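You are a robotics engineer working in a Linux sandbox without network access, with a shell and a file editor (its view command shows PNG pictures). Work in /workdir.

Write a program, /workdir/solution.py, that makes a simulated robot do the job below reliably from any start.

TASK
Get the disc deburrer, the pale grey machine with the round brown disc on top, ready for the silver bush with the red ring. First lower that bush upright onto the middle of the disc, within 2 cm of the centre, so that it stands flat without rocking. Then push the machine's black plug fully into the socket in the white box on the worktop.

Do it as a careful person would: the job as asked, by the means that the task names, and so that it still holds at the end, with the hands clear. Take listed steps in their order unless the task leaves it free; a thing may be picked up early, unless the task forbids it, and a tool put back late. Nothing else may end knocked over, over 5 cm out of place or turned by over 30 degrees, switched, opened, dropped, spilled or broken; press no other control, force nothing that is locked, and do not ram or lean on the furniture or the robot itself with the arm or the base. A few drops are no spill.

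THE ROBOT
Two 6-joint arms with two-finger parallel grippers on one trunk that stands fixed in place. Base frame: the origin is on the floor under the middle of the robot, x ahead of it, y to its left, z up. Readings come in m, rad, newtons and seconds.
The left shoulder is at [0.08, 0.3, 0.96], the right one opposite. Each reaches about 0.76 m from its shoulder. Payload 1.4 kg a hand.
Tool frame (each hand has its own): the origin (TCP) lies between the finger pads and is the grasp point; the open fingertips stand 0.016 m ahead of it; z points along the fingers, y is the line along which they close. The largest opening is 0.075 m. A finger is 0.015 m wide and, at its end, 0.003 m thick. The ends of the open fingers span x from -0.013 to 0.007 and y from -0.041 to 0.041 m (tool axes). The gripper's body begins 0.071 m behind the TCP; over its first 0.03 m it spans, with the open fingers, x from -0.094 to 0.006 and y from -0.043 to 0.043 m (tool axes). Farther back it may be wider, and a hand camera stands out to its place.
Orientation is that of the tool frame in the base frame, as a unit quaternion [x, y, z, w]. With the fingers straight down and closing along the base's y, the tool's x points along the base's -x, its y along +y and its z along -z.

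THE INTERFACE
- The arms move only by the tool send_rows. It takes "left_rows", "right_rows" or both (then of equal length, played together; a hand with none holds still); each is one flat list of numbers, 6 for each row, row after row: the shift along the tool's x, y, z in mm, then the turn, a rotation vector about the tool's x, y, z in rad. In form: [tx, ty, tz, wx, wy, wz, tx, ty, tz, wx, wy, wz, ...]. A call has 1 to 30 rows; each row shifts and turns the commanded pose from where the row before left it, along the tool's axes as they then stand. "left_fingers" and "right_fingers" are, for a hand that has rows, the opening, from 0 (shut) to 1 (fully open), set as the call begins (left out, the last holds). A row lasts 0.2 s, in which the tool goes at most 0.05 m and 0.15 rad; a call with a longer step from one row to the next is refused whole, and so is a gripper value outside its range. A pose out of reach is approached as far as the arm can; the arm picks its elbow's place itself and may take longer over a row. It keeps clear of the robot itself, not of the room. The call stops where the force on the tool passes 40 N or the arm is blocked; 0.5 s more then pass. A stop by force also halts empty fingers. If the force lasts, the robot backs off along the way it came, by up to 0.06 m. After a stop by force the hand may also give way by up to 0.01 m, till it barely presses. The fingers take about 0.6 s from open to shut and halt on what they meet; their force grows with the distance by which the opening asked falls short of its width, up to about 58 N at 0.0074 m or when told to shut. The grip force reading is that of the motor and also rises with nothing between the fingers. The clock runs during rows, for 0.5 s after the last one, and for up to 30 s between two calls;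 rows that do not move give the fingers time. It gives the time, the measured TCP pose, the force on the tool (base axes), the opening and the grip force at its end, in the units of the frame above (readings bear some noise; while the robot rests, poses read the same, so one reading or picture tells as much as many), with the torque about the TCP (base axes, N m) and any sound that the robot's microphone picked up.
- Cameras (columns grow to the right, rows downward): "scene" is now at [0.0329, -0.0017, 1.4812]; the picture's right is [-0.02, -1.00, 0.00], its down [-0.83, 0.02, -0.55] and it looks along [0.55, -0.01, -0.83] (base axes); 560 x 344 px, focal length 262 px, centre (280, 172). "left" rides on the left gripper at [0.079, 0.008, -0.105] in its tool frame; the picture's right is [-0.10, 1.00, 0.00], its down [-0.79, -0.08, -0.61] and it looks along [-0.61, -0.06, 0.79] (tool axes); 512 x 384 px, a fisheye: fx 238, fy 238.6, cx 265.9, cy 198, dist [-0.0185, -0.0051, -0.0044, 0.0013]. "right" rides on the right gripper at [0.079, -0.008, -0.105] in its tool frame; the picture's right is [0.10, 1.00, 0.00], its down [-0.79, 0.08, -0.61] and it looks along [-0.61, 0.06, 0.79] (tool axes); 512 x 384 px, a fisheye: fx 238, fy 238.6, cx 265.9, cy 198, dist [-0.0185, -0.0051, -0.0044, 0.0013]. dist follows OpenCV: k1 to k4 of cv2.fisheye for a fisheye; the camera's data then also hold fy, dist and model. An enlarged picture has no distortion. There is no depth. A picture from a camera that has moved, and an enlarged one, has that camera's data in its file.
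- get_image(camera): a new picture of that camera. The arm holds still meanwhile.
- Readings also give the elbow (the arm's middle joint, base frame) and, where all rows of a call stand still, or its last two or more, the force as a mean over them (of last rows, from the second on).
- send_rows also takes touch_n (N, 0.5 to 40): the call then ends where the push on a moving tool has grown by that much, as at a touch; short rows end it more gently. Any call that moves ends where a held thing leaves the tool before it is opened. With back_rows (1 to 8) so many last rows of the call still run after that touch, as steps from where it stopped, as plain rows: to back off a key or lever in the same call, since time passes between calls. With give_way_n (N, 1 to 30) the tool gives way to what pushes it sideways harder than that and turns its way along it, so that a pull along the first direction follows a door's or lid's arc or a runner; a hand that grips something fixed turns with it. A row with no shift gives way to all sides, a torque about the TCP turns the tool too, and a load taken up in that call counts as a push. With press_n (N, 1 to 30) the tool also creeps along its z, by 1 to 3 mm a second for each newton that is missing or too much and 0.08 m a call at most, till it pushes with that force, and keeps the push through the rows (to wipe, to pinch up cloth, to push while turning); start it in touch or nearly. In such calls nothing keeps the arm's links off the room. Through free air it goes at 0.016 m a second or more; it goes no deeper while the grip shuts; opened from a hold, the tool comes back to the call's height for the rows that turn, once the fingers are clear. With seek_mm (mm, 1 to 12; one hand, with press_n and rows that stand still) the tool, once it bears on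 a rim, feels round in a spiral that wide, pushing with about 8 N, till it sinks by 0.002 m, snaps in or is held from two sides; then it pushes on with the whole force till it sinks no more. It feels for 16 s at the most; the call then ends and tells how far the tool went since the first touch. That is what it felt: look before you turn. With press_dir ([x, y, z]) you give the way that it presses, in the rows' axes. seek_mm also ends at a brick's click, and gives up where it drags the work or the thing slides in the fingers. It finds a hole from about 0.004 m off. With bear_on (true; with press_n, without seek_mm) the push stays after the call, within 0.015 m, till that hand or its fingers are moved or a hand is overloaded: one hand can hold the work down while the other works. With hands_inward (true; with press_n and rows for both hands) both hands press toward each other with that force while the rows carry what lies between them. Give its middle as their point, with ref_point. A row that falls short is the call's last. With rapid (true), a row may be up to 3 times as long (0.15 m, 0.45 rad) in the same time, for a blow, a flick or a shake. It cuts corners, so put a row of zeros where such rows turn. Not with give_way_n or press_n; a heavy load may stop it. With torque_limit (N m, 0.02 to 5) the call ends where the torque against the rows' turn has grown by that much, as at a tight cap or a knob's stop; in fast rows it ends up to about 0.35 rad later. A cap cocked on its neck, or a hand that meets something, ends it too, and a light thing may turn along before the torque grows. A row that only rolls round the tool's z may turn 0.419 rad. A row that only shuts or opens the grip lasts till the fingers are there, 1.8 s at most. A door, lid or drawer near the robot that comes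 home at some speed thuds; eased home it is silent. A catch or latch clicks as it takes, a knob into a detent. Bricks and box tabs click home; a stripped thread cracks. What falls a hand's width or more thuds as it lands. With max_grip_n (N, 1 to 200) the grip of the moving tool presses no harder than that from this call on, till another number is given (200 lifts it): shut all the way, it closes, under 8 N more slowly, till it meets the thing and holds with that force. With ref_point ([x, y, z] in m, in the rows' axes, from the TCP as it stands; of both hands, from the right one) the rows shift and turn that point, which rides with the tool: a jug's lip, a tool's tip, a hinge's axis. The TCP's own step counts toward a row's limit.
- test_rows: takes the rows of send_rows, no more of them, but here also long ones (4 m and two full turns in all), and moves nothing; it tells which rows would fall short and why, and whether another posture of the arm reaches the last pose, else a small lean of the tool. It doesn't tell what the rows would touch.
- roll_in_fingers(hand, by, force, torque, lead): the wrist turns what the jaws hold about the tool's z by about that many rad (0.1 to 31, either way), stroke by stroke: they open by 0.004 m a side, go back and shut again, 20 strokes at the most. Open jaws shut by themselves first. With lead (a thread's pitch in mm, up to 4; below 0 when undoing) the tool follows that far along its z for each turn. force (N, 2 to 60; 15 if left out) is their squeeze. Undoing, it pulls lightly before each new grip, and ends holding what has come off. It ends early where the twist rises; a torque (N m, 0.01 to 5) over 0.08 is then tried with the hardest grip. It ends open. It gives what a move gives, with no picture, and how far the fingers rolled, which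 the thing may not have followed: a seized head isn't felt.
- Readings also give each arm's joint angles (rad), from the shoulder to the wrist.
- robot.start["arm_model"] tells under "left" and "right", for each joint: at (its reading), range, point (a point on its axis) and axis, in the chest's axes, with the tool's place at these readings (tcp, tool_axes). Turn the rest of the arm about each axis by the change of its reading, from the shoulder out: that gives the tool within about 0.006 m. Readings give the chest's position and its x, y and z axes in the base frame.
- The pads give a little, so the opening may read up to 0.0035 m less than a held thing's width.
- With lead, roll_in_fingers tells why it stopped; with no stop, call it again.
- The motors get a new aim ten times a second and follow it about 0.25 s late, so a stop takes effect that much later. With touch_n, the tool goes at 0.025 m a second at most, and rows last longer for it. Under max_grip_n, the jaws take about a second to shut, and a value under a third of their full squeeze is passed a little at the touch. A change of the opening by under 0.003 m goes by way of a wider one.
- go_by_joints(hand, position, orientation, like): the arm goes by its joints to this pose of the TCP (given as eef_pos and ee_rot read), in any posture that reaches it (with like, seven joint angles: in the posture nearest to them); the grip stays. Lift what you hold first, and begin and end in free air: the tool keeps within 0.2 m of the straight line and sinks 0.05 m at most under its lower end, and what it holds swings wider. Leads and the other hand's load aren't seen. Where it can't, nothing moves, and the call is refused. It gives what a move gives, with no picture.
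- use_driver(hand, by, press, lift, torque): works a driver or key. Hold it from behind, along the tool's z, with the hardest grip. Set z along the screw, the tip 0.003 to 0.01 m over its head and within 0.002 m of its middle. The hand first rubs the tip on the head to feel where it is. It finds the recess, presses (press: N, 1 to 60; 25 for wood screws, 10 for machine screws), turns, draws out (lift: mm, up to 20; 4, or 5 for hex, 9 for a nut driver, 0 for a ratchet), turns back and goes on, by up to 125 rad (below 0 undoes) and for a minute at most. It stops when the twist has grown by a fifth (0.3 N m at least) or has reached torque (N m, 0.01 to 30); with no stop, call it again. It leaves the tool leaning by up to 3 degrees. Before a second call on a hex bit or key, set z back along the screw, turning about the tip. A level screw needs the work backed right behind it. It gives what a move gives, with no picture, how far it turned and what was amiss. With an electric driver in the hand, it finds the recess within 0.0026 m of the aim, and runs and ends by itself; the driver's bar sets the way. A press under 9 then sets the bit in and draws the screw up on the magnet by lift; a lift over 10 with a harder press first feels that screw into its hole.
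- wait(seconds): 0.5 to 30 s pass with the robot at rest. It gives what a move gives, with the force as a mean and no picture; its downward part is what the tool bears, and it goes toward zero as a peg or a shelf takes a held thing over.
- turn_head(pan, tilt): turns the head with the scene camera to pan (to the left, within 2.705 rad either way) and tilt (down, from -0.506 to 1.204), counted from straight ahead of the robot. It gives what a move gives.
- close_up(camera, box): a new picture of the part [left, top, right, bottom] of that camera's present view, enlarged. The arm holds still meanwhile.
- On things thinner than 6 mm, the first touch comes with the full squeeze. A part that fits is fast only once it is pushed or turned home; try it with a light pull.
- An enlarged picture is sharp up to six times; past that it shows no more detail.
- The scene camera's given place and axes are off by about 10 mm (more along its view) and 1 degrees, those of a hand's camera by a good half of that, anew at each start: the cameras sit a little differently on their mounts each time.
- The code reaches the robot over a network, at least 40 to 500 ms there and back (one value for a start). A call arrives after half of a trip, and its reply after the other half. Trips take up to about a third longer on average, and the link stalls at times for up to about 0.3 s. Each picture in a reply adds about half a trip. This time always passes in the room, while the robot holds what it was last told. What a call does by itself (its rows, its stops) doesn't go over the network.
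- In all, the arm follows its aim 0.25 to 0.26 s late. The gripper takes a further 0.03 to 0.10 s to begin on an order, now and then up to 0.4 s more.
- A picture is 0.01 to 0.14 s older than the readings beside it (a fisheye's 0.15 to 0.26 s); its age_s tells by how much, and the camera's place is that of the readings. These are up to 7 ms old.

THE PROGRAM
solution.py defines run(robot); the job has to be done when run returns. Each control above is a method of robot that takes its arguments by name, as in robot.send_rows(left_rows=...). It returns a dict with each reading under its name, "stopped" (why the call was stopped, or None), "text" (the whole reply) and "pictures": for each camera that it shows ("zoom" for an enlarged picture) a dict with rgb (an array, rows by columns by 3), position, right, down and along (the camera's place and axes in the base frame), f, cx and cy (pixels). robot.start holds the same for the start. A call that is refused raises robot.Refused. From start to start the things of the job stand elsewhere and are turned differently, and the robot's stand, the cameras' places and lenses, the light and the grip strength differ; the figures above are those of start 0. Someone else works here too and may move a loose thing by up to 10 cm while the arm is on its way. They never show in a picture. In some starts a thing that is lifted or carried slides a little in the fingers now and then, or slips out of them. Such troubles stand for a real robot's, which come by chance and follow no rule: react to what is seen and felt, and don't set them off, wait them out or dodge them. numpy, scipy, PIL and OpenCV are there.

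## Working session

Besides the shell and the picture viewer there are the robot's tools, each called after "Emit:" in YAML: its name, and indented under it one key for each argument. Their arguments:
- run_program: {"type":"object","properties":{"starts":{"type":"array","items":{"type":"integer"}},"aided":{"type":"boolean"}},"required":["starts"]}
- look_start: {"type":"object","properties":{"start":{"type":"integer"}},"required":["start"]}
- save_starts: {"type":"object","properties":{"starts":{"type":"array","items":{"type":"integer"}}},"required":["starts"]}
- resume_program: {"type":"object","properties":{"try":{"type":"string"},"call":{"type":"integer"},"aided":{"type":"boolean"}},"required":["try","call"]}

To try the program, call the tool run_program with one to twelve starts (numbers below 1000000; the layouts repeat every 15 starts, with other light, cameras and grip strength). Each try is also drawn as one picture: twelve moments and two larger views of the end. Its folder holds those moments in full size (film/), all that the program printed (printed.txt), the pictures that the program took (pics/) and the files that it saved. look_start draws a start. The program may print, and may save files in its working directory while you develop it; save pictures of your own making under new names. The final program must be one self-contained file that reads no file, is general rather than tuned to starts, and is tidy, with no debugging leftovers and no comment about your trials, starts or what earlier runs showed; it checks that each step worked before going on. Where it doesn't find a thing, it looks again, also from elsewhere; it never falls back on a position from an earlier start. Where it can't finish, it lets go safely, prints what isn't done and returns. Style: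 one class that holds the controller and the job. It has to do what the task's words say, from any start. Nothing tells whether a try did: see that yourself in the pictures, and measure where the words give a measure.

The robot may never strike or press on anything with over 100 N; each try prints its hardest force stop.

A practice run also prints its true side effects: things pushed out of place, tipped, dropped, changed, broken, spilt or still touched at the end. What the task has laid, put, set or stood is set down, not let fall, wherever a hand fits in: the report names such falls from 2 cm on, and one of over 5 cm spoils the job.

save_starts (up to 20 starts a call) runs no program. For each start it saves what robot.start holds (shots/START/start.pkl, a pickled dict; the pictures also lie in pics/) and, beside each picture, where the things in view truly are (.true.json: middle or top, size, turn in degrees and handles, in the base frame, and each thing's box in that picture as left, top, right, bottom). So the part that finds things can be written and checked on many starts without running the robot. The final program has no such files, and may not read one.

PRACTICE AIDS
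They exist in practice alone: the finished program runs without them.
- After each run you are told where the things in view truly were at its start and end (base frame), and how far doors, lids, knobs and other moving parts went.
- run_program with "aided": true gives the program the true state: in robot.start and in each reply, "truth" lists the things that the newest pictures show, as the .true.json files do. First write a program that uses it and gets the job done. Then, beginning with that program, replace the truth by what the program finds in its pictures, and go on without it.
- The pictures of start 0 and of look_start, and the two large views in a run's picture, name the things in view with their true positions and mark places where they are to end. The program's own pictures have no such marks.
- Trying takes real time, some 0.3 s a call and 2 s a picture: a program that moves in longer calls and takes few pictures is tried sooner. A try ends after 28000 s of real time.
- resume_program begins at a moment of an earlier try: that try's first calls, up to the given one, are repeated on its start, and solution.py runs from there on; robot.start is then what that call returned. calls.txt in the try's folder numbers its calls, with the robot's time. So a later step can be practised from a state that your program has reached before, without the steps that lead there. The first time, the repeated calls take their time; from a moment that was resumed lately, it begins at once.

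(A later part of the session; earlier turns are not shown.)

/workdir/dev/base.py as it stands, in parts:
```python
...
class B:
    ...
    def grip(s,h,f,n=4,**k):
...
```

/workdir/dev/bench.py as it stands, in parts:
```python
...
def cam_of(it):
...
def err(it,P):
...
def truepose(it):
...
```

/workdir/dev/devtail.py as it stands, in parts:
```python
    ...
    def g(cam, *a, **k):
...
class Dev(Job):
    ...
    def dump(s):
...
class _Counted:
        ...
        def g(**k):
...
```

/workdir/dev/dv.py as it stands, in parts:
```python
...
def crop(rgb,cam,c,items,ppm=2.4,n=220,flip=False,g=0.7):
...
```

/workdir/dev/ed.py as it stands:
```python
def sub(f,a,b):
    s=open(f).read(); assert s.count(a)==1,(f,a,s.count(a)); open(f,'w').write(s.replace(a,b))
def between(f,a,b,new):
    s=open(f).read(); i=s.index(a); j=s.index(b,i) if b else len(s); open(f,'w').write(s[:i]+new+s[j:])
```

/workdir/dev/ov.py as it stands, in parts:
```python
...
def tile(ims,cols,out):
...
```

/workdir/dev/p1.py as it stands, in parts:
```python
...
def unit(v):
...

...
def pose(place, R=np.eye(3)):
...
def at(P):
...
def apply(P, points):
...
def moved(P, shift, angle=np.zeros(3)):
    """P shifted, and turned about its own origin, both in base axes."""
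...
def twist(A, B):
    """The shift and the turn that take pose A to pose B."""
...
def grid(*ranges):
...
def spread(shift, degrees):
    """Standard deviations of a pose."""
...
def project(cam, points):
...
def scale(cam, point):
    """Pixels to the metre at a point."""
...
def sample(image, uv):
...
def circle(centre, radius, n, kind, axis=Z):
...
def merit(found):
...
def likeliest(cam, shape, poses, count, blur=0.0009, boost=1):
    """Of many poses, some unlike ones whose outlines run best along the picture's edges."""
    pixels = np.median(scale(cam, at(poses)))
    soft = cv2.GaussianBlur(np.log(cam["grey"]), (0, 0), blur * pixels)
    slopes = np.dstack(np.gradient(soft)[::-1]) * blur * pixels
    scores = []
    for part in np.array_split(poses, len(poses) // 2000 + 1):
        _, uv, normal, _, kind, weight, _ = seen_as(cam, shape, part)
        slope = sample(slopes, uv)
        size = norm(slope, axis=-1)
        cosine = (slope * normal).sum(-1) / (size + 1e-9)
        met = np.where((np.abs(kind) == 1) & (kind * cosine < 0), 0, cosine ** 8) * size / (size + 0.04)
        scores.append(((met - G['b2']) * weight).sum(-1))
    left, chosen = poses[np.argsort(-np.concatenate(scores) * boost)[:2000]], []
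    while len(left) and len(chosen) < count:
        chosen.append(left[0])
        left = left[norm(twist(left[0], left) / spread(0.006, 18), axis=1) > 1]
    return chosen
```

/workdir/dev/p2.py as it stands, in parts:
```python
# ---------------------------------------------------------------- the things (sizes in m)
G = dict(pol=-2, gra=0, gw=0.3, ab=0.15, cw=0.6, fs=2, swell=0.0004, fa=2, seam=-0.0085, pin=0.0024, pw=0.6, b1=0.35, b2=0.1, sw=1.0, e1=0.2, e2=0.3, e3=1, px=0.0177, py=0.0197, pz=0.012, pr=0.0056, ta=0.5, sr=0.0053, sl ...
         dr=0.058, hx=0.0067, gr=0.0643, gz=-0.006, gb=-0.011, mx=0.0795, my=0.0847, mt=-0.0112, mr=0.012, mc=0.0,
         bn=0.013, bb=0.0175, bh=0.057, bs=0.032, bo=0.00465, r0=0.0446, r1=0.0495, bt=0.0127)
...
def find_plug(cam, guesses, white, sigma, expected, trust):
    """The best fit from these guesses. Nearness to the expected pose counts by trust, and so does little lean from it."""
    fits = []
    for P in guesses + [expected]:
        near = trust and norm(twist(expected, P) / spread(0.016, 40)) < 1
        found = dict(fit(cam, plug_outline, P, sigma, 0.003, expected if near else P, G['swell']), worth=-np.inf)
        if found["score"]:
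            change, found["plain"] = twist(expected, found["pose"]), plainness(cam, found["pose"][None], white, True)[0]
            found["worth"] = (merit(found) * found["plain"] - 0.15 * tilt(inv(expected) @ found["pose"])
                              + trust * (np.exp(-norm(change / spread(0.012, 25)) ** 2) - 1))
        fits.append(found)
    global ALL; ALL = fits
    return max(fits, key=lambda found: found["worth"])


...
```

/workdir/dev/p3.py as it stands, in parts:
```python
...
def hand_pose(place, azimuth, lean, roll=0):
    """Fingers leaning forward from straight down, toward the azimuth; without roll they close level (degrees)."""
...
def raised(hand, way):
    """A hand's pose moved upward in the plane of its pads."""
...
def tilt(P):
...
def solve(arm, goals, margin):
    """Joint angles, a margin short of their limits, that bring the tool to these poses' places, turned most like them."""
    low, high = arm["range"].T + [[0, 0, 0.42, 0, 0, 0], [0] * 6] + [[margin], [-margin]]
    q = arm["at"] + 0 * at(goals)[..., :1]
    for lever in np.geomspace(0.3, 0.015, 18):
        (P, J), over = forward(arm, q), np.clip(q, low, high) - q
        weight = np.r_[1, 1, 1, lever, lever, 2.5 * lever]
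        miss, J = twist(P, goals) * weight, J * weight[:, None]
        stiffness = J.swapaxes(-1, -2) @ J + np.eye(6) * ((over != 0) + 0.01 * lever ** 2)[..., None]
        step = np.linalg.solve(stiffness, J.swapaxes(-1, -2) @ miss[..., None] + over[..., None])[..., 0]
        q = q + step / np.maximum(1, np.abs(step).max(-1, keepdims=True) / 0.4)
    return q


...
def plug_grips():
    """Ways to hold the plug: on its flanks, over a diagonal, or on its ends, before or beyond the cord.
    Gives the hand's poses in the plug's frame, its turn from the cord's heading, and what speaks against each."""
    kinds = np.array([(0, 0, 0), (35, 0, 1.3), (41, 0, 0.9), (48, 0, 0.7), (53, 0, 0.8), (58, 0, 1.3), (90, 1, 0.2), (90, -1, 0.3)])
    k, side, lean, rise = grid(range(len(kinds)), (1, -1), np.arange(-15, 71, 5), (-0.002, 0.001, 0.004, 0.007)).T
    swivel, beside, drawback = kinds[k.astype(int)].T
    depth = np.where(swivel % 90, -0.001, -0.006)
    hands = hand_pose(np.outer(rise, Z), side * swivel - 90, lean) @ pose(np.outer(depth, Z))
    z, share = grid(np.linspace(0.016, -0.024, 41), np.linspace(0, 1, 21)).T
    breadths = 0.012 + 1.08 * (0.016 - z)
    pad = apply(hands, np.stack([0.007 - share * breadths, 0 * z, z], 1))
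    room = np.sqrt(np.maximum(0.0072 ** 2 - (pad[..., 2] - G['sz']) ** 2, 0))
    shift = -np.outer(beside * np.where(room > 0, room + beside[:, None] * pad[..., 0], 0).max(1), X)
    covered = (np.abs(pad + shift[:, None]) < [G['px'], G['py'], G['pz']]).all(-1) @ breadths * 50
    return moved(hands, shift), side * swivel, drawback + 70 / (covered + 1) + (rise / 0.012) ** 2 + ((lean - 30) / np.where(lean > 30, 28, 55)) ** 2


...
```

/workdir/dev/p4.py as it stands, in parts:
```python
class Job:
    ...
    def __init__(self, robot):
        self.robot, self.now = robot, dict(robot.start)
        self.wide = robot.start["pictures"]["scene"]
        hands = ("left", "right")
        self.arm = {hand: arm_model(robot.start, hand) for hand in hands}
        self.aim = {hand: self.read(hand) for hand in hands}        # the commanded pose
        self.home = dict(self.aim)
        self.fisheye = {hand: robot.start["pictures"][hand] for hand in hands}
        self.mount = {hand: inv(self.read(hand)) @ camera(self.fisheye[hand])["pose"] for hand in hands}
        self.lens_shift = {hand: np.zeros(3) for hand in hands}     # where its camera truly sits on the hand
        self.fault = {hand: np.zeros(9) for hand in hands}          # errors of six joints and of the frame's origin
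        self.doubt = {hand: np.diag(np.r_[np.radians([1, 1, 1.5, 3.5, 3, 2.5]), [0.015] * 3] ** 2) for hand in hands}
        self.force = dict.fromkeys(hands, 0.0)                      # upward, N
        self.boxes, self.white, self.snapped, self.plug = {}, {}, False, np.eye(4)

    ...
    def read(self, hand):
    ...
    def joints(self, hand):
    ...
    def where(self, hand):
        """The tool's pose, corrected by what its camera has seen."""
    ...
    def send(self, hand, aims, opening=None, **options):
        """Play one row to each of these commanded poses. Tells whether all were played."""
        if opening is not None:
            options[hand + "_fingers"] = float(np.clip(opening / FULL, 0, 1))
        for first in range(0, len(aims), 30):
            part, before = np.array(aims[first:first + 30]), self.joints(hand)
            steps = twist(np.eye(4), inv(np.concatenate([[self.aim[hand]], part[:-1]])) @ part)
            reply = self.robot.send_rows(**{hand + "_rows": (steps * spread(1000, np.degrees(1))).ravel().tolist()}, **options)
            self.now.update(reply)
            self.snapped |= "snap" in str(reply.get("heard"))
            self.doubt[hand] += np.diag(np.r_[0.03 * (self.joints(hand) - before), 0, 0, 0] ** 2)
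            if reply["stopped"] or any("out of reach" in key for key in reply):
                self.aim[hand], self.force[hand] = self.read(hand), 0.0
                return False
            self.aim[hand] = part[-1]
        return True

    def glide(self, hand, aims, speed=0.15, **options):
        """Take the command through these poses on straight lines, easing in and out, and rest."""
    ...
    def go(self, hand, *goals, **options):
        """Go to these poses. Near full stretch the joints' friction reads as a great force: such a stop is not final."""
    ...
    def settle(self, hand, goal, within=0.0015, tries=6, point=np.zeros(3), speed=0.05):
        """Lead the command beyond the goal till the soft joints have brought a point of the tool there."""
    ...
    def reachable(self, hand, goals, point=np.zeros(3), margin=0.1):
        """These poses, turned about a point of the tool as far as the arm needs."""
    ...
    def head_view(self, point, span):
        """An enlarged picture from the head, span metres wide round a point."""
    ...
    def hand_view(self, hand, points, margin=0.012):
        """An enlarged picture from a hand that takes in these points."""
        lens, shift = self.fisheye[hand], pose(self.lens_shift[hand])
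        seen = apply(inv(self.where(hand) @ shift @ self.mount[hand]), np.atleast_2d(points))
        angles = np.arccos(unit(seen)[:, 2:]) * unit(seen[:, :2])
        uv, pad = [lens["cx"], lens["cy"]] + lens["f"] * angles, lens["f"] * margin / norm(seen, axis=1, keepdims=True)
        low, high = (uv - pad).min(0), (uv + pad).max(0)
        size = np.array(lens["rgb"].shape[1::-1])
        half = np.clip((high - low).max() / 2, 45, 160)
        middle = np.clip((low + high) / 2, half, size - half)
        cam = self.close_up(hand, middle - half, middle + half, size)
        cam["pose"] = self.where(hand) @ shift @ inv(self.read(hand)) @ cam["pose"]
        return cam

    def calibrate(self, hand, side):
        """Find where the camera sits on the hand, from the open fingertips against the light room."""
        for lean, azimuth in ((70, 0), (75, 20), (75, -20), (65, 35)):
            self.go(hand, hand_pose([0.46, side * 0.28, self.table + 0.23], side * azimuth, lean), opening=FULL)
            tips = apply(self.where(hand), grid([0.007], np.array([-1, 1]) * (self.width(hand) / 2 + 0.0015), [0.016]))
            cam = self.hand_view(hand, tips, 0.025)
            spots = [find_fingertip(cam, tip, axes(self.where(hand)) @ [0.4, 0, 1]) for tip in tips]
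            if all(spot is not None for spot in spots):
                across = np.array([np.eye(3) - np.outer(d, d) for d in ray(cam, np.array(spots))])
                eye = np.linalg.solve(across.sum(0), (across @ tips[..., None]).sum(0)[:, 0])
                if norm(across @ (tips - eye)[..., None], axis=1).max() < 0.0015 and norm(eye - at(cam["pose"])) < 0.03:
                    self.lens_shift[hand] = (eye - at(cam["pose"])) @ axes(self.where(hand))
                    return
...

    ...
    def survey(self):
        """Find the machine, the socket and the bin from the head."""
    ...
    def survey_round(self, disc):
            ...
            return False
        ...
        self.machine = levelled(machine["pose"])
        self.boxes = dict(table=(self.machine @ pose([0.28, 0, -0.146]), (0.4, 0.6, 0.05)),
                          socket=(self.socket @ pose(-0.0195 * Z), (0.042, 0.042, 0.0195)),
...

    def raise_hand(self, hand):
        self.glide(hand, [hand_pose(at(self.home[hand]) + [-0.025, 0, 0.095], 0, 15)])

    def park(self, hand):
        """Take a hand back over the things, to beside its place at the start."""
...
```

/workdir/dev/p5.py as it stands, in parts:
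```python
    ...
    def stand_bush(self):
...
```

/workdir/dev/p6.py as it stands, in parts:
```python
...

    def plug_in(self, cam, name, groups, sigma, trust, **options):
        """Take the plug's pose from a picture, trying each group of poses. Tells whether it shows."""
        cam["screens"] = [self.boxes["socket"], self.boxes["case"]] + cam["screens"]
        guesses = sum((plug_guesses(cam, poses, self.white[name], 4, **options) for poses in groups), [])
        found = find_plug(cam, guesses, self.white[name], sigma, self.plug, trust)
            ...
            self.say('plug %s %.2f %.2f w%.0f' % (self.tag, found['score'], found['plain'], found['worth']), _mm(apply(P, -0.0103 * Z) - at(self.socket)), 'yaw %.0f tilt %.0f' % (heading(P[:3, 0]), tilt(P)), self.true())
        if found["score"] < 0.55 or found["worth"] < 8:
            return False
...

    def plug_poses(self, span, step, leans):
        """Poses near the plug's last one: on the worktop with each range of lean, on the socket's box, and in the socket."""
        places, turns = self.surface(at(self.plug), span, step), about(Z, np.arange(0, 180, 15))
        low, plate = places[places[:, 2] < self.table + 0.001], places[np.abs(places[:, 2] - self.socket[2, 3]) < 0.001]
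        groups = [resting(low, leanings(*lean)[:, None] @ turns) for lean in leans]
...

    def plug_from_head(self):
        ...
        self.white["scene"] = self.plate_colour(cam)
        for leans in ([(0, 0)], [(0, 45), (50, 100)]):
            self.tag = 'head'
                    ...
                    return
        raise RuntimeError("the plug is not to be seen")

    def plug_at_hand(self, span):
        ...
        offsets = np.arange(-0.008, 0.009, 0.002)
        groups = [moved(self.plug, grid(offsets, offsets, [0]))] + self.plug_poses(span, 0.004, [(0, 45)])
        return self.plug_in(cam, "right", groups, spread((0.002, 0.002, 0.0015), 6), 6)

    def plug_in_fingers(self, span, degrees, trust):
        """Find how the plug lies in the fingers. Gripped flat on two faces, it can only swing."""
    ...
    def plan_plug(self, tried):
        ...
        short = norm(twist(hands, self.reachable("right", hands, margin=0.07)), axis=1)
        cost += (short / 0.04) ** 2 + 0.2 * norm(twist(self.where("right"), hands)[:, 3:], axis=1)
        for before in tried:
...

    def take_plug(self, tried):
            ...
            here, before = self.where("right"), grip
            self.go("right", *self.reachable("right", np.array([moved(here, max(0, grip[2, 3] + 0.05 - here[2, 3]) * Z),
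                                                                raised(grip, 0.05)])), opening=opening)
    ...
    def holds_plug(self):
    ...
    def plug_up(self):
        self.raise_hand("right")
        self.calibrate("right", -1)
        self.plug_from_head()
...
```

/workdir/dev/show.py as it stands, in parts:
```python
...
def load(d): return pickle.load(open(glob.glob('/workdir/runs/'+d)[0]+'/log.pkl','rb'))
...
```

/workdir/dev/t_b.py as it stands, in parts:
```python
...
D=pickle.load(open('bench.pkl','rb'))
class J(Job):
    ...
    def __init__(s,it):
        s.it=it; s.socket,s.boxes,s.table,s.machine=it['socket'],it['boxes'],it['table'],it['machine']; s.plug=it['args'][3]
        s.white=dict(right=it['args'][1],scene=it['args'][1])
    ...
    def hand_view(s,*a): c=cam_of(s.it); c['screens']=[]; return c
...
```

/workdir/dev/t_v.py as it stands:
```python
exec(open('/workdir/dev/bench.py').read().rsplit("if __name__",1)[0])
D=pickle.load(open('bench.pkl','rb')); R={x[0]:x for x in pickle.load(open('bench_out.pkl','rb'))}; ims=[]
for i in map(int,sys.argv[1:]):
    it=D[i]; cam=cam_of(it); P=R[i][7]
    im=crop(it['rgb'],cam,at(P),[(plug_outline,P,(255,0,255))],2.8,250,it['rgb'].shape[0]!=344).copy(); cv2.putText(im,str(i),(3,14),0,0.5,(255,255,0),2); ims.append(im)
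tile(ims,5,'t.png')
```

View /workdir/dev/t.png

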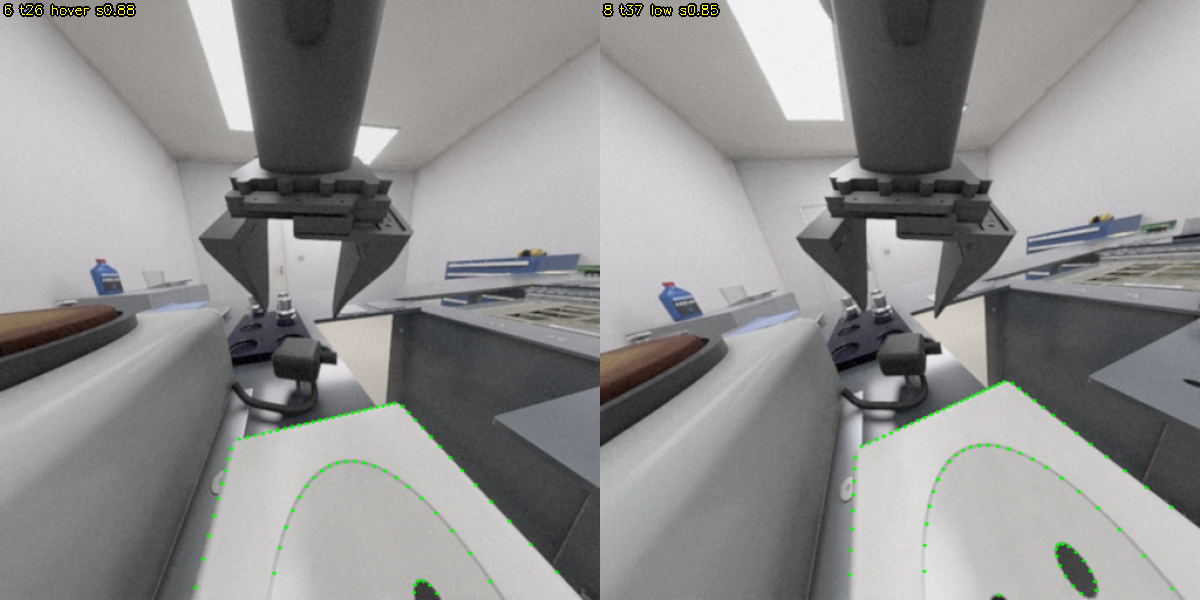

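```bash
cd /workdir/dev; python3 - <<'E'
exec(open('ed.py').read())
sub('p1.py','''        left = left[norm(twist(left[0], left) / spread(0.006, 18), axis=1) > 1]
''','''        away = twist(left[0], left)
        along = away[:, :3] @ unit(at(left[0]) - at(cam["pose"]))
        left = left[(norm(away / spread(G['nm'], 18), axis=1) ** 2 - 0.9 * (along / G['nm']) ** 2) > 1]
''')
sub('p2.py',"G = dict(pol=-2, gra=0, gw=0.3, ab=0.15, cw=0.6, ","G = dict(nm=0.0035, cnt=6, pp=1, pol=-2, gra=0.2, gw=0.5, ab=0.0, cw=0.6, ")
sub('p2.py',"pw=0.6","pw=1.0")
sub('p2.py',"+ trust * (np.exp(-norm(change / spread(0.012, 25)) ** 2) - 1))","+ trust * np.exp(-norm(change / spread(0.012, 25)) ** 2))")
sub('p2.py','merit(found) * found["plain"] -','merit(found) * found["plain"] ** G["pp"] -')
sub('p6.py','self.white[name], 4, **options)',"self.white[name], G['cnt'], **options)")
sub('p6.py',"groups = [moved(self.plug, grid(offsets, offsets, [0]))]","groups = [moved(self.plug, grid(offsets, offsets) @ cam[\"pose\"][:3, :2].T)]")
E
export OMP_NUM_THREADS=1; T=hover,low,lifted,over,aim,pushed; for a in "pp=1" "pp=0.5" "pp=0.5 pol=0.5" "pp=0.5 pol=-0.5" "pp=0.5 gra=0" "pp=0.5 pw=1.5" "pp=0.5 cw=1"; do python3 t_b.py $T $a; done
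```

```text
['pp=1'] ok 84/85 mean [1.79 1.23 0.81 0.86 1.27] score 0.733 min worth [ 9.  9. 10. 13. 13. 14.]
['pp=0.5'] ok 84/85 mean [1.81 1.19 0.81 0.86 1.22] score 0.734 min worth [12. 12. 12. 15. 16. 17.]
['pp=0.5', 'pol=0.5'] ok 82/85 mean [1.83 1.22 0.87 1.16 1.18] score 0.705 min worth [11. 12. 13. 14. 15. 15.]
['pp=0.5', 'pol=-0.5'] ok 84/85 mean [1.81 1.21 0.8  0.88 1.23] score 0.723 min worth [11. 12. 12. 15. 16. 17.]
['pp=0.5', 'gra=0'] ok 83/85 mean [1.79 1.21 0.84 0.89 1.34] score 0.736 min worth [12. 12. 12. 15. 17. 18.]
['pp=0.5', 'pw=1.5'] ok 83/85 mean [1.72 1.2  0.8  0.84 1.19] score 0.736 min worth [ 9. 12. 12. 15. 16. 17.]
['pp=0.5', 'cw=1'] ok 84/85 mean [1.89 1.29 0.85 0.95 1.37] score 0.741 min worth [10. 12. 13. 17. 17. 18.]
```

```bash
cd /workdir/dev; export OMP_NUM_THREADS=1; sed -i 's/pp=1,/pp=0.5,/' p2.py; time python3 t_b.py head,head2
```

```text
head    n42 ok22 p80 [ 44.6  20.4  40.3 101.8  15.5] old [6.2 3.4 4.2 7.2 7.7] swell -0.07 t 1.9
    0 024_start12 False [-91.  26.  39.  -6.  45.] tilt 0 0.42 w-3
    59 028_start11 False [ -72.    7.   40. -136.   15.] tilt 0 0.41 w1
    67 028_start8 True [ -41.   44.   40. -138.   10.] tilt 5 0.56 w10
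    75 029_start11 False [ -72.    7.   40. -136.   15.] tilt 0 0.42 w1
    85 030_start8 False [ -43.   44.   40. -156.   11.] tilt 5 0.49 w7
    89 031_start11 False [ -72.    7.   40. -136.   16.] tilt 0 0.41 w1
    102 032_start5 False [-41.  12.  40. -94.   3.] tilt 1 0.53 w12
    105 032_start8 False [ -43.   44.   40. -156.   11.] tilt 5 0.51 w8
    108 034_start3 False [-25. -10.   8. -26.   4.] tilt 0 0.25 w-4
    113 034_start3 False [-23. -12.   8. -26.   6.] tilt 0 0.30 w-3
    120 039_start3 False [ -71.  -22.   39. -171.   47.] tilt 0 0.39 w-4
    127 039_start3 False [-31.  31.  33. -51. -14.] tilt 37 0.47 w5
    128 039_start3 False [-31.  31.  33. -51. -14.] tilt 37 0.47 w5
    136 041_start13 True [-14.  -0.  -2.  11. -64.] tilt 68 0.64 w11
    137 041_start13 True [-14.  -0.  -2.  11. -64.] tilt 68 0.64 w11
    139 041_start3 False [-25. -11.   8. -23.   6.] tilt 0 0.25 w-4
    151 046_start0 True [-37.   7.  39.  -4.   5.] tilt 2 0.69 w25
    153 046_start0 True [-37.   7.  39.  -4.   5.] tilt 2 0.69 w25
    171 046_start1 False [-32.  12.  38.  99.  12.] tilt 0 0.50 w9
    176 046_start1 False [-47.  13.  40. -88.   5.] tilt 12 0.53 w9
    180 046_start1 False [-47.  13.  40. -88.   5.] tilt 12 0.52 w9
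    184 046_start1 False [-47.  13.  40. -88.   5.] tilt 12 0.52 w9
    196 046_start4 False [-45.  10.  41.  -3.   8.] tilt 3 0.48 w7
    202 046_start4 False [-31.  39.  43. 102. -44.] tilt 64 0.51 w8
    203 046_start4 False [-31.  39.  43. 102. -44.] tilt 64 0.51 w8
    219 046_start9 True [  9.   2.  -1.  99. -27.] tilt 31 0.56 w14
    220 046_start9 True [  9.   2.  -1.  99. -27.] tilt 31 0.56 w14
head2   n36 ok17 p80 [ 3.   0.8  0.3 99.5  5.4] old [5.2 1.9 2.5 1.7 5. ] swell 0.02 t 2.2
    1 024_start12 False [ -1.  -0.  -0. -97.   5.] tilt 0 0.42 w4
    19 024_start13 True [ 37. -15. -36. -90. -14.] tilt 43 0.56 w10
    44 024_start13 True [-20.   7.  18.  -1.   2.] tilt 1 0.65 w21
    60 028_start11 False [  0.   0.  -0. 151.   5.] tilt 0 0.38 w1
    68 028_start8 False [  3.  -1.   0. 132.  -4.] tilt 5 0.25 w-7
    76 029_start11 False [  0.  -0.  -0. 150.   5.] tilt 0 0.39 w2
    86 030_start8 False [  2.  -0.   0. 134.  -3.] tilt 5 0.24 w-7
    90 031_start11 False [  0.  -0.   0. 150.   5.] tilt 0 0.39 w2
    103 032_start5 False [  4.   0.   0. 126.   2.] tilt 1 0.23 w-8
    106 032_start8 False [  2.  -0.   0. 134.  -3.] tilt 5 0.25 w-7
    109 034_start3 False [  3.   0.   0. -18.   6.] tilt 0 0.40 w3
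    114 034_start3 False [  2.   1.   0. -18.   4.] tilt 0 0.38 w2
    121 039_start3 False [  2.  -0.   0. -17.   4.] tilt 0 0.37 w1
    129 039_start3 False [  2.  -1.  -0. -46. -35.] tilt 37 0.24 w-6
    140 041_start3 False [  3.   0.   0. -19.   6.] tilt 0 0.38 w2
    154 046_start0 False [ 2.  1.  0. -1. -0.] tilt 2 0.53 w12
    172 046_start1 False [-1. -0. -0.  5.  4.] tilt 0 0.41 w4
    177 046_start1 False [  1.   0.   0.  30. -10.] tilt 12 0.29 w-4
    181 046_start1 False [  1.   0.   0.  34. -10.] tilt 12 0.29 w-4
    185 046_start1 False [  1.   0.  -0.  33. -11.] tilt 12 0.29 w-3
    197 046_start4 False [   2.   -1.    0. -100.    5.] tilt 3 0.31 w-4
real	1m23.326s
user	2m38.519s
sys	0m1.785s
```

```bash
cd /workdir/dev; export OMP_NUM_THREADS=1; python3 - <<'E'
exec(open('ed.py').read())
sub('p6.py',"places[:, 2] < self.table + 0.001]","places[:, 2] < self.table + 0.01]")
sub('p4.py',"table=(self.machine @ pose([0.28, 0, -0.146]), (0.4, 0.6, 0.05))","table=(self.socket @ pose([0.32, 0.15, -0.089]), (0.4, 0.6, 0.05))")
sub('t_b.py',"it['machine']; s.plug=","it['machine']; s.boxes=dict(s.boxes,table=(s.socket @ pose([0.32, 0.15, -0.089]), (0.4, 0.6, 0.05))); s.plug=")
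E
time python3 t_b.py head,head2
```

```text
head    n42 ok40 p80 [3.3 1.2 1.  2.2 4.8] old [6.2 3.4 4.2 7.2 7.7] swell 0.08 t 3.2
    127 039_start3 True [ 5. -0. -6.  1. -1.] tilt 37 0.82 w22
    128 039_start3 True [ 5. -0. -6.  1. -1.] tilt 37 0.82 w22
    136 041_start13 True [-14.  -0.  -2.  11. -64.] tilt 68 0.64 w11
    137 041_start13 True [-14.  -0.  -2.  11. -64.] tilt 68 0.64 w11
    202 046_start4 False [-31.  39.  43. 102. -44.] tilt 64 0.51 w8
    203 046_start4 False [-31.  39.  43. 102. -44.] tilt 64 0.51 w8
    219 046_start9 True [  9.   2.  -1.  99. -27.] tilt 31 0.56 w14
    220 046_start9 True [  9.   2.  -1.  99. -27.] tilt 31 0.56 w14
head2   n36 ok36 p80 [3.  1.3 0.3 2.  4.5] old [5.2 1.9 2.5 1.7 5. ] swell 0.10 t 6.3
    19 024_start13 True [ 37. -15. -37. -90. -14.] tilt 43 0.55 w10
    44 024_start13 True [-20.   7.  18.  -1.   2.] tilt 1 0.65 w21
    129 039_start3 True [ 11.  -2. -11.   0.   2.] tilt 37 0.77 w19
real	3m4.572s
user	5m57.388s
sys	0m3.784s
```

```bash
cd /workdir/dev; export OMP_NUM_THREADS=1; python3 - <<'E'
exec(open('ed.py').read())
sub('p2.py','''- 0.15 * tilt(inv(expected) @ found["pose"])''','''- G['tp'] * min(30, tilt(inv(expected) @ found["pose"])) - 130 * change[2]''')
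sub('p2.py',"G = dict(","G = dict(tp=0.12, ")
E
cat > t_x.py <<'E'
exec(open('/workdir/dev/t_b.py').read().rsplit("if __name__",1)[0])
def two(i):
    it=D[i]; j=J(it); sigma=spread((0.005,0.005,0.001),8); t0=time.time()
    j.plug=pose(at(j.socket)+[0.07,0,0]) if it['tag']=='head' else pose(at(truepose(it)))
    ok=j.plug_in(j.hand_view(),'scene',j.plug_poses(*((0.11,0.004) if it['tag']=='head' else (0.03,0.003)),[(0,0),(10,45),(50,100)]),sigma,0)
    F=sorted(ALL,key=lambda f:-f['worth']); f=F[0]; g=[f for f in F if f['score'] and norm(err(it,f['pose'])[:3])<9 and abs(err(it,f['pose'])[4])<12]
    print(i,ok,np.round(err(it,f['pose'])),it['tilt'],'%.2f w%.0f t%.0f'%(f['score'],f['worth'],time.time()-t0),'| near truth',[(np.round(err(it,x['pose'])[3]),round(x['score'],2),round(x['worth'])) for x in g[:2]],flush=True)
    return (i,0,0,0,0,0,0,f['pose'])
from multiprocessing import Pool
with Pool(2) as p: pickle.dump(p.map(two,list(map(int,sys.argv[1:])),1),open('bench_out.pkl','wb'))
E
K="136 138 202 219 17 19 43 44 127 129"; python3 t_x.py $K; python3 t_v.py $K
```

```text
138 True [-1.  0.  0.  5. -3.] 68 0.77 w16 t6 | near truth [(np.float64(5.0), np.float64(0.77), 16), (np.float64(4.0), np.float64(0.76), 16)]
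136 True [ 1. -2. -2.  9. -5.] 68 0.79 w20 t13 | near truth [(np.float64(9.0), np.float64(0.79), 20), (np.float64(9.0), np.float64(0.79), 20)]
202 False [37. 36. -1.  4.  1.] 64 0.46 w7 t16 | near truth []
219 True [  2.   2.  -0.   8. -12.] 31 0.66 w24 t16 | near truth [(np.float64(-1.0), np.float64(0.65), 22), (np.float64(-175.0), np.float64(0.67), 21)]
19 True [ 37. -15. -37. -90. -14.] 43 0.56 w16 t5 | near truth []
17 True [ 34. -11. -33.  22.  29.] 43 0.79 w22 t14 | near truth []
44 True [-20.   7.  18.  -1.   2.] 1 0.65 w19 t1 | near truth [(np.float64(1.0), np.float64(0.6), 19), (np.float64(-179.0), np.float64(0.54), 15)]
43 True [-0.  1. -0.  1.  1.] 1 0.77 w31 t11 | near truth [(np.float64(1.0), np.float64(0.77), 31), (np.float64(-179.0), np.float64(0.65), 22)]
127 True [ 11.  -1. -12.   1.  -1.] 37 0.82 w25 t15 | near truth [(np.float64(1.0), np.float64(0.82), 25), (np.float64(3.0), np.float64(0.7), 19)]
129 True [ 11.  -2. -11.   0.   2.] 37 0.77 w23 t10 | near truth [(np.float64(0.0), np.float64(0.77), 22), (np.float64(1.0), np.float64(0.74), 20)]
```

View /workdir/dev/t.png

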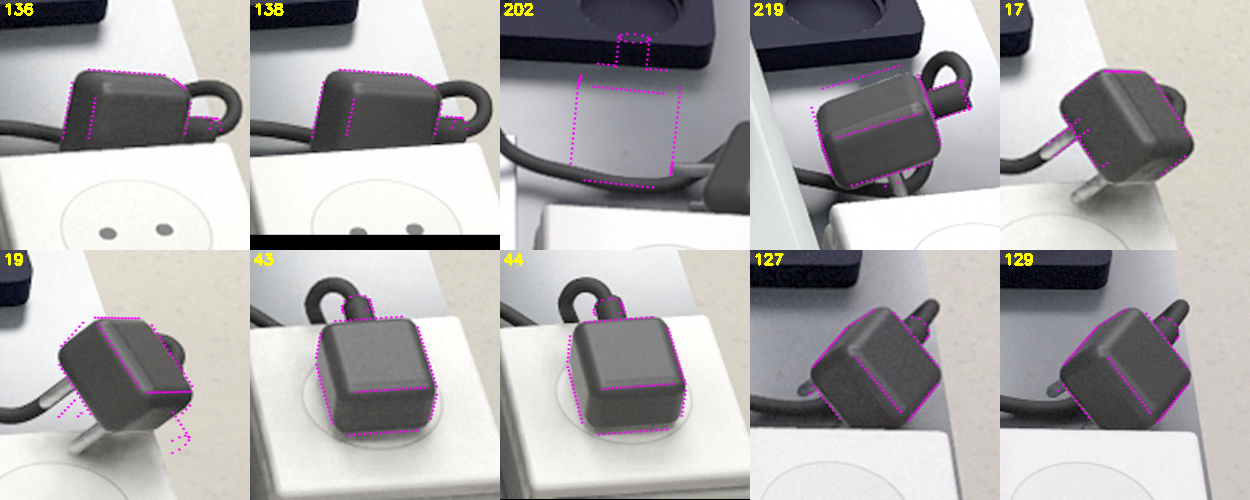

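```bash
cd /workdir/dev; export OMP_NUM_THREADS=1; cat >> p2.py <<'E'


def cord_beside(cam, plug):
    """How much cord lies on either side of the plug's stub, where a finger might come down (0 to 1, at -x and +x)."""
    spots = grid((0.011, 0.014, 0.017), (-0.024, -0.027, -0.03), [0])
    stub, *sides = [sample(cam["rgb"], project(cam, apply(plug, spots * [side, 1, 1]))) + 10 for side in (0, -1, 1)]
    colour = np.array(sides) / np.median(stub, 0)
    return ((colour.mean(-1) < 1.35) & (np.ptp(colour, axis=-1) < 0.2 * colour.mean(-1))).mean(1)
E
cat > t_x.py <<'E'
exec(open('/workdir/dev/t_b.py').read().rsplit("if __name__",1)[0])
seen=set()
for it in D:
    if it['tag']=='head2' and it['tilt']<8 and norm(err(it,it['out']['pose'])[:4])<8 and (it['run'][9:]) not in seen:
        seen.add(it['run'][9:]); print(it['run'],it['yaw']-90,cord_beside(cam_of(it),it['out']['pose']))
for x in pickle.load(open('plugs.pkl','rb')):
    if x[0]%15 in (0,1,2,3,7,9,13,14,11,8,5): print(x[0],x[0]%15,x[1],cord_beside(x[3] if 'rgb' in x[3] and 'pose' in x[3] else x[2],x[5]) if x[5].shape==(4,4) else x[5].shape)
E
python3 t_x.py 2>&1 | tail -40
```

```text
024_start12 6.0 [0.33 0.33]
024_start13 -87.0 [0. 0.]
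024_start6 64.0 [0.11 0.56]
028_start11 -238.0 [0.   0.33]
028_start5 -219.0 [0.11 0.67]
028_start8 -223.0 [0.11 1.  ]
028_start9 -117.0 [0.   0.11]
031_start44 -167.0 [0.56 0.  ]
034_start3 -65.0 [0.56 0.44]
046_start1 -99.0 [0.   0.33]
046_start2 -55.0 [0.56 0.67]
046_start4 -1.0 [0.44 0.44]
046_start7 -78.0 [0. 0.]
15 0 plug (3,)
15 0 rlook (3,)
15 0 rpre (3,)
16 1 plug (3,)
16 1 rlook (3,)
16 1 rpre (3,)
17 2 plug (3,)
17 2 rlook (3,)
17 2 rpre (3,)
20 5 plug (3,)
20 5 rlook (3,)
20 5 rpre (3,)
23 8 plug (3,)
23 8 rlook (3,)
23 8 rpre (3,)
24 9 plug (3,)
24 9 rlook (3,)
24 9 rpre (3,)
26 11 plug (3,)
26 11 rlook (3,)
26 11 rpre (3,)
28 13 plug (3,)
28 13 rlook (3,)
28 13 rpre (3,)
29 14 plug (3,)
29 14 rlook (3,)
29 14 rpre (3,)
```

```bash
cd /workdir/dev; export OMP_NUM_THREADS=1; cat > t_x.py <<'E'
exec(open('/workdir/dev/t_b.py').read().rsplit("if __name__",1)[0])
ims=[]
def add(name,cam,rgb,P):
    im=crop(rgb,cam,apply(P,-0.022*Y),[],3.4,240).copy()
    c=project(cam,apply(P,-0.022*Y)); k=3.4*1000/scale(cam,apply(P,-0.022*Y))
    for side,col in ((-1,(255,0,0)),(1,(0,255,0))):
        for q in (project(cam,apply(P,grid((0.011*side,0.014*side,0.017*side),(-0.024,-0.027,-0.03),[0])))-c)*k+120: cv2.circle(im,tuple(int(x) for x in q),1,col,-1)
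    cv2.putText(im,name,(3,14),0,0.5,(255,0,0),2); ims.append(im)
for x in pickle.load(open('plugs.pkl','rb')):
    if x[0]%15 in (0,1,2,9,13,14) and x[1]=='plug':
        if not ims: print([list(v) if isinstance(v,dict) else v for v in x])
        cam=[v for v in x if isinstance(v,dict) and 'grey' in v][0]; P=[v for v in x if isinstance(v,dict) and 'score' in v][0]['pose']; add(str(x[0]%15),cam,np.clip(cam['rgb'],0,255).astype(np.uint8),P)
for r in ('041_start13','041_start3','046_start7','046_start9'):
    it=[it for it in D if it['run']==r and it['tag']=='head2'][0]; add(r[9:],cam_of(it),it['rgb'],it['out']['pose'])
tile(ims,5,'t.png')
E
python3 t_x.py 2>&1 | tail -4 | cut -c1-600
```

```text
  File "/workdir/dev/t_x.py", line 12, in <module>
    cam=[v for v in x if isinstance(v,dict) and 'grey' in v][0]; P=[v for v in x if isinstance(v,dict) and 'score' in v][0]['pose']; add(str(x[0]%15),cam,np.clip(cam['rgb'],0,255).astype(np.uint8),P)
                                                                   ~~~~~~~~~~~~~~~~~~~~~~~~~~~~~~~~~~~~~~~~~~~~~~~~~~~~~^^^
IndexError: list index out of range
```

View /workdir/dev/t.png

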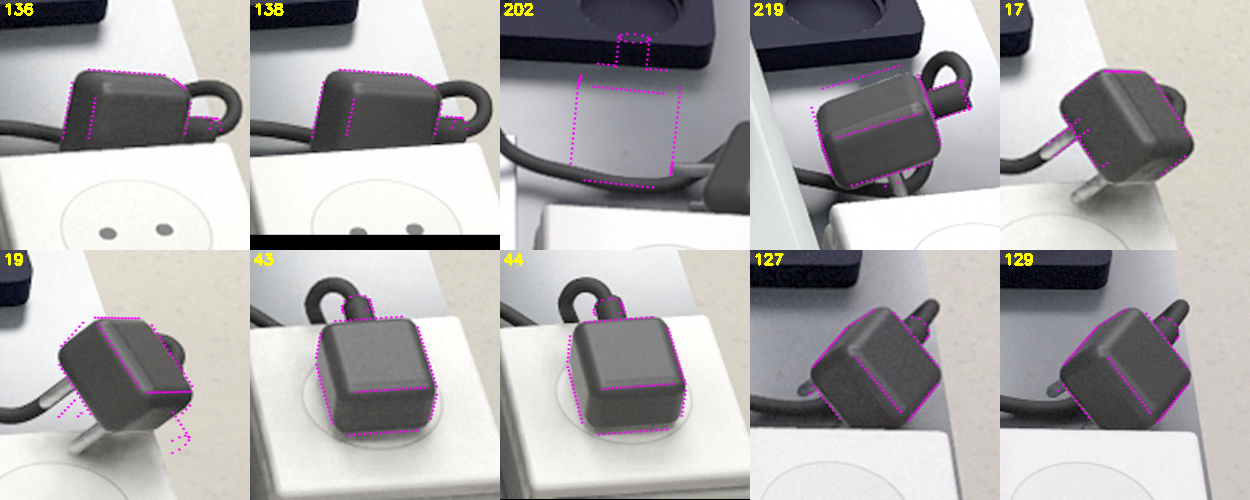

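```bash
cd /workdir/dev; export OMP_NUM_THREADS=1; python3 - <<'E'
exec(open('ed.py').read())
between('t_x.py',"for x in pickle","tile(ims","""for r in ('046_start1','046_start2','041_start13','041_start3','046_start7','046_start9','031_start44','028_start8','028_start11'):
    it=[it for it in D if it['run']==r and it['tag']=='head2'][0]; add(r[9:],cam_of(it),it['rgb'],it['out']['pose'])
it=D[152]; add('0',cam_of(it),it['rgb'],truepose(it))
""")
E
python3 t_x.py 2>&1 | tail -4 | cut -c1-600
```

```text
(no output)
```

View /workdir/dev/t.png

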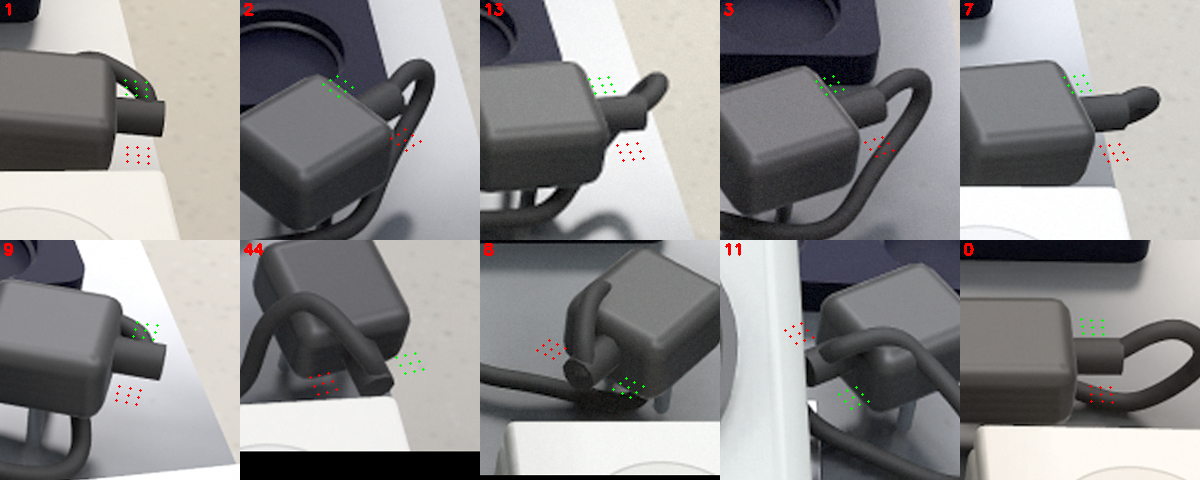

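```bash
cd /workdir/dev; export OMP_NUM_THREADS=1; python3 - <<'E'
exec(open('ed.py').read())
s=open('p2.py').read(); open('p2.py','w').write(s[:s.index('\n\ndef cord_beside')])
sub('p3.py',"+ [[margin], [-margin]]","+ np.outer([margin, -margin], [1, 1, 1, 1, 1, 0.3])")
between('p3.py','    kinds = np.array','    k, side','''    kinds = np.array([(0, 0, 0), (35, 0, 1.3), (41, 0, 0.9), (48, 0, 0.7), (53, 0, 0.8), (58, 0, 1.3), (90, 1, 0.2), (90, -1, 1.4)])
''')
sub('p3.py',"""    shift = -np.outer(beside * np.where(room > 0, room + beside[:, None] * pad[..., 0], 0).max(1), X)
""","""    beside *= side
    shift = -np.outer(beside * np.where(room > 0, room + beside[:, None] * pad[..., 0], 0).max(1), X)
""")
sub('p3.py',"((lean - 30) / np.where(lean > 30, 28, 55)) ** 2","((lean - 35) / np.where(lean > 35, 24, 60)) ** 2")
sub('p4.py',"""            self.doubt[hand] += np.diag(np.r_[0.03""","""            self.unrest = min(2, 0.6 + 4 * abs(1 / self.joints(hand)[2] - 1 / before[2]))
            self.doubt[hand] += np.diag(np.r_[0.03""")
sub('p4.py','''        """An enlarged picture from a hand that takes in these points."""
''','''        """An enlarged picture from a hand, once it has come to rest, that takes in these points."""
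        if self.unrest:
            self.now.update(self.robot.wait(seconds=float(self.unrest)))
            self.unrest = 0
''')
sub('p4.py',"self.boxes, self.white, self.snapped, self.plug = {}, {}, False, np.eye(4)","self.boxes, self.white, self.snapped, self.plug, self.unrest = {}, {}, False, np.eye(4), 0")
sub('p4.py','''        for lean, azimuth in ((70, 0)''','''        self.glide(hand, [hand_pose(at(self.home[hand]) + [-0.025, 0, 0.095], 0, 15)])
        for lean, azimuth in ((70, 0)''')
between('p4.py','    def raise_hand','    def park','')
sub('p6.py','''        self.raise_hand("right")
''','')
between('p6.py','''        for leans in ([(0, 0)]''','''        raise RuntimeError("the plug is not to be seen")''','''        for leans in ([(0, 0)], [(0, 0), (10, 45), (50, 100)]):
            self.tag = 'head'
            self.plug = pose(centre)
            if self.plug_in(cam, "scene", self.plug_poses(0.11, 0.004, leans), sigma, 0, 18 if len(leans) == 1 else 6):
                self.tag = 'head2'
                if self.plug_in(self.head_view(at(self.plug), 0.15), "scene", self.plug_poses(0.03, 0.003, leans), sigma, 2):
                    return
''')
sub('p6.py',"def plug_in(self, cam, name, groups, sigma, trust, **options):","def plug_in(self, cam, name, groups, sigma, trust, least=9, **options):")
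sub('p6.py','found["worth"] < 8','found["worth"] < least')
sub('p6.py','''        cost += (short / 0.04) ** 2 + 0.2''','''        tight = norm(twist(hands, self.reachable("right", hands, margin=0.25)), axis=1)
        cost += (short / 0.04) ** 2 + (tight / 0.09) ** 2 + 0.2''')
between('p6.py','''            self.go("right", *self.reachable("right", np.array([moved(here''','''            self.tag = 'hover\'''','''            above = moved(here, max(0, grip[2, 3] + 0.05 - here[2, 3]) * Z)
            above, hover = self.reachable("right", np.array([above, raised(grip, 0.05)]), margin=0.25)
            self.go("right", above, hover, opening=opening)
            self.settle("right", hover, (0.003, 0.003, 0.006), 2)
''')
sub('p6.py','raised(grip, 0.025), margin=0.07)','raised(grip, 0.025), margin=0.18)')
sub('p6.py','''        self.settle("right", raised(grip, 0.01), (0.002, 0.002, 0.004), 2)''','''        self.settle("right", self.reachable("right", raised(grip, 0.012)), (0.002, 0.002, 0.004), 3)''')
sub('p6.py','''        return self.holds_plug() and self.plug_in_fingers(span, degrees, 5)''','''        return self.holds_plug() and (self.plug_in_fingers(span, degrees, 5) or self.plug_in_fingers(0.012, 30, 2))''')
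sub('p6.py',"< 0.0015:\n            return False\n        self.tag = 'lifted'","< 0.0025:\n            return False\n        self.tag = 'lifted'")
s=open('p6.py').read(); open('p6.py','w').write(s+'''
    def work(self):
        self.survey()
        self.stand_bush()
        self.park("left")
        self.plug_up()
        self.park("right")
''')
E
cat > exp5.py <<'E'
PLUG_TRIES=4
def main(job):
    job.work()
E
python3 t_plan.py | cut -c1-170; bash mk.sh < exp5.py
```

```text
 0 plan e -91 swivel 90 lean 35 h -4 yaw 12 roll -15 az 10 open 63 gap 0.4 short 0.0 seat 0.19 cost 2.09 [-21.3   0.    8.9] 25156
 1 plan e -99 swivel 90 lean 45 h -0 yaw 0 roll 5 az -9 open 53 gap 2.9 short 0.0 seat 3.03 cost 4.33 [-21.9   0.   11.2] 21991
 2 plan e -55 swivel 90 lean 40 h -7 yaw 0 roll 0 az 34 open 51 gap 14.1 short 0.0 seat 0.21 cost 0.91 [-22.    0.    5.6] 28993
 3 plan e -65 swivel 90 lean 35 h -7 yaw 0 roll -5 az 24 open 53 gap 8.9 short 0.0 seat 0.26 cost 1.02 [-21.9   0.    5.9] 28216
 4 plan e -1 swivel -0 lean 35 h -7 yaw 0 roll -5 az -2 open 49 gap 5.3 short 0.0 seat 0.20 cost 0.68 [-0.   3.4  5.9] 36865
 5 plan e 141 swivel -58 lean 55 h -8 yaw 0 roll 25 az 83 open 69 gap -9.9 short 0.0 seat 2.79 cost 8.53 [0.7 0.4 1.6] 13816
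 6 plan e 64 swivel -0 lean 45 h -6 yaw 0 roll 5 az 63 open 49 gap 7.2 short 0.0 seat 0.19 cost 0.63 [-0.   4.2  5.2] 27361
 7 plan e -78 swivel 90 lean 35 h -4 yaw 0 roll -5 az 11 open 53 gap 0.4 short 0.0 seat 0.19 cost 1.14 [-21.3   0.    8.9] 25908
 8 plan e 137 swivel 0 lean 5 h -3 yaw -6 roll 10 az 132 open 55 gap 3.0 short 0.0 seat 0.18 cost 1.63 [-0.   0.5 13. ] 18586
 9 plan e -117 swivel 90 lean 25 h -8 yaw 0 roll -15 az -27 open 56 gap 6.8 short 0.0 seat 0.95 cost 2.29 [-22.2   0.    6.4] 20953
10 plan e 24 swivel 0 lean 30 h -8 yaw 0 roll 0 az 25 open 47 gap 18.0 short 0.0 seat 0.20 cost 0.46 [-0.   3.   6.2] 38452
11 plan e 122 swivel -53 lean 50 h -6 yaw 0 roll 10 az 68 open 68 gap 3.8 short 0.0 seat 0.56 cost 2.53 [0.6 0.5 4.6] 22133
12 plan e 6 swivel 0 lean 40 h -7 yaw 0 roll -5 az 5 open 49 gap 9.0 short 0.0 seat 0.20 cost 0.70 [-0.   3.9  5.6] 36865
13 plan e -87 swivel 90 lean 45 h -3 yaw 0 roll 0 az 3 open 51 gap 11.7 short 0.0 seat 2.65 cost 3.56 [-22.1   0.    8.2] 23640
14 plan e 193 swivel -90 lean 0 h -6 yaw 0 roll 10 az 104 open 55 gap 7.5 short 0.0 seat 0.07 cost 1.64 [24.  0. 10.] 9940
1.9324216842651367
```

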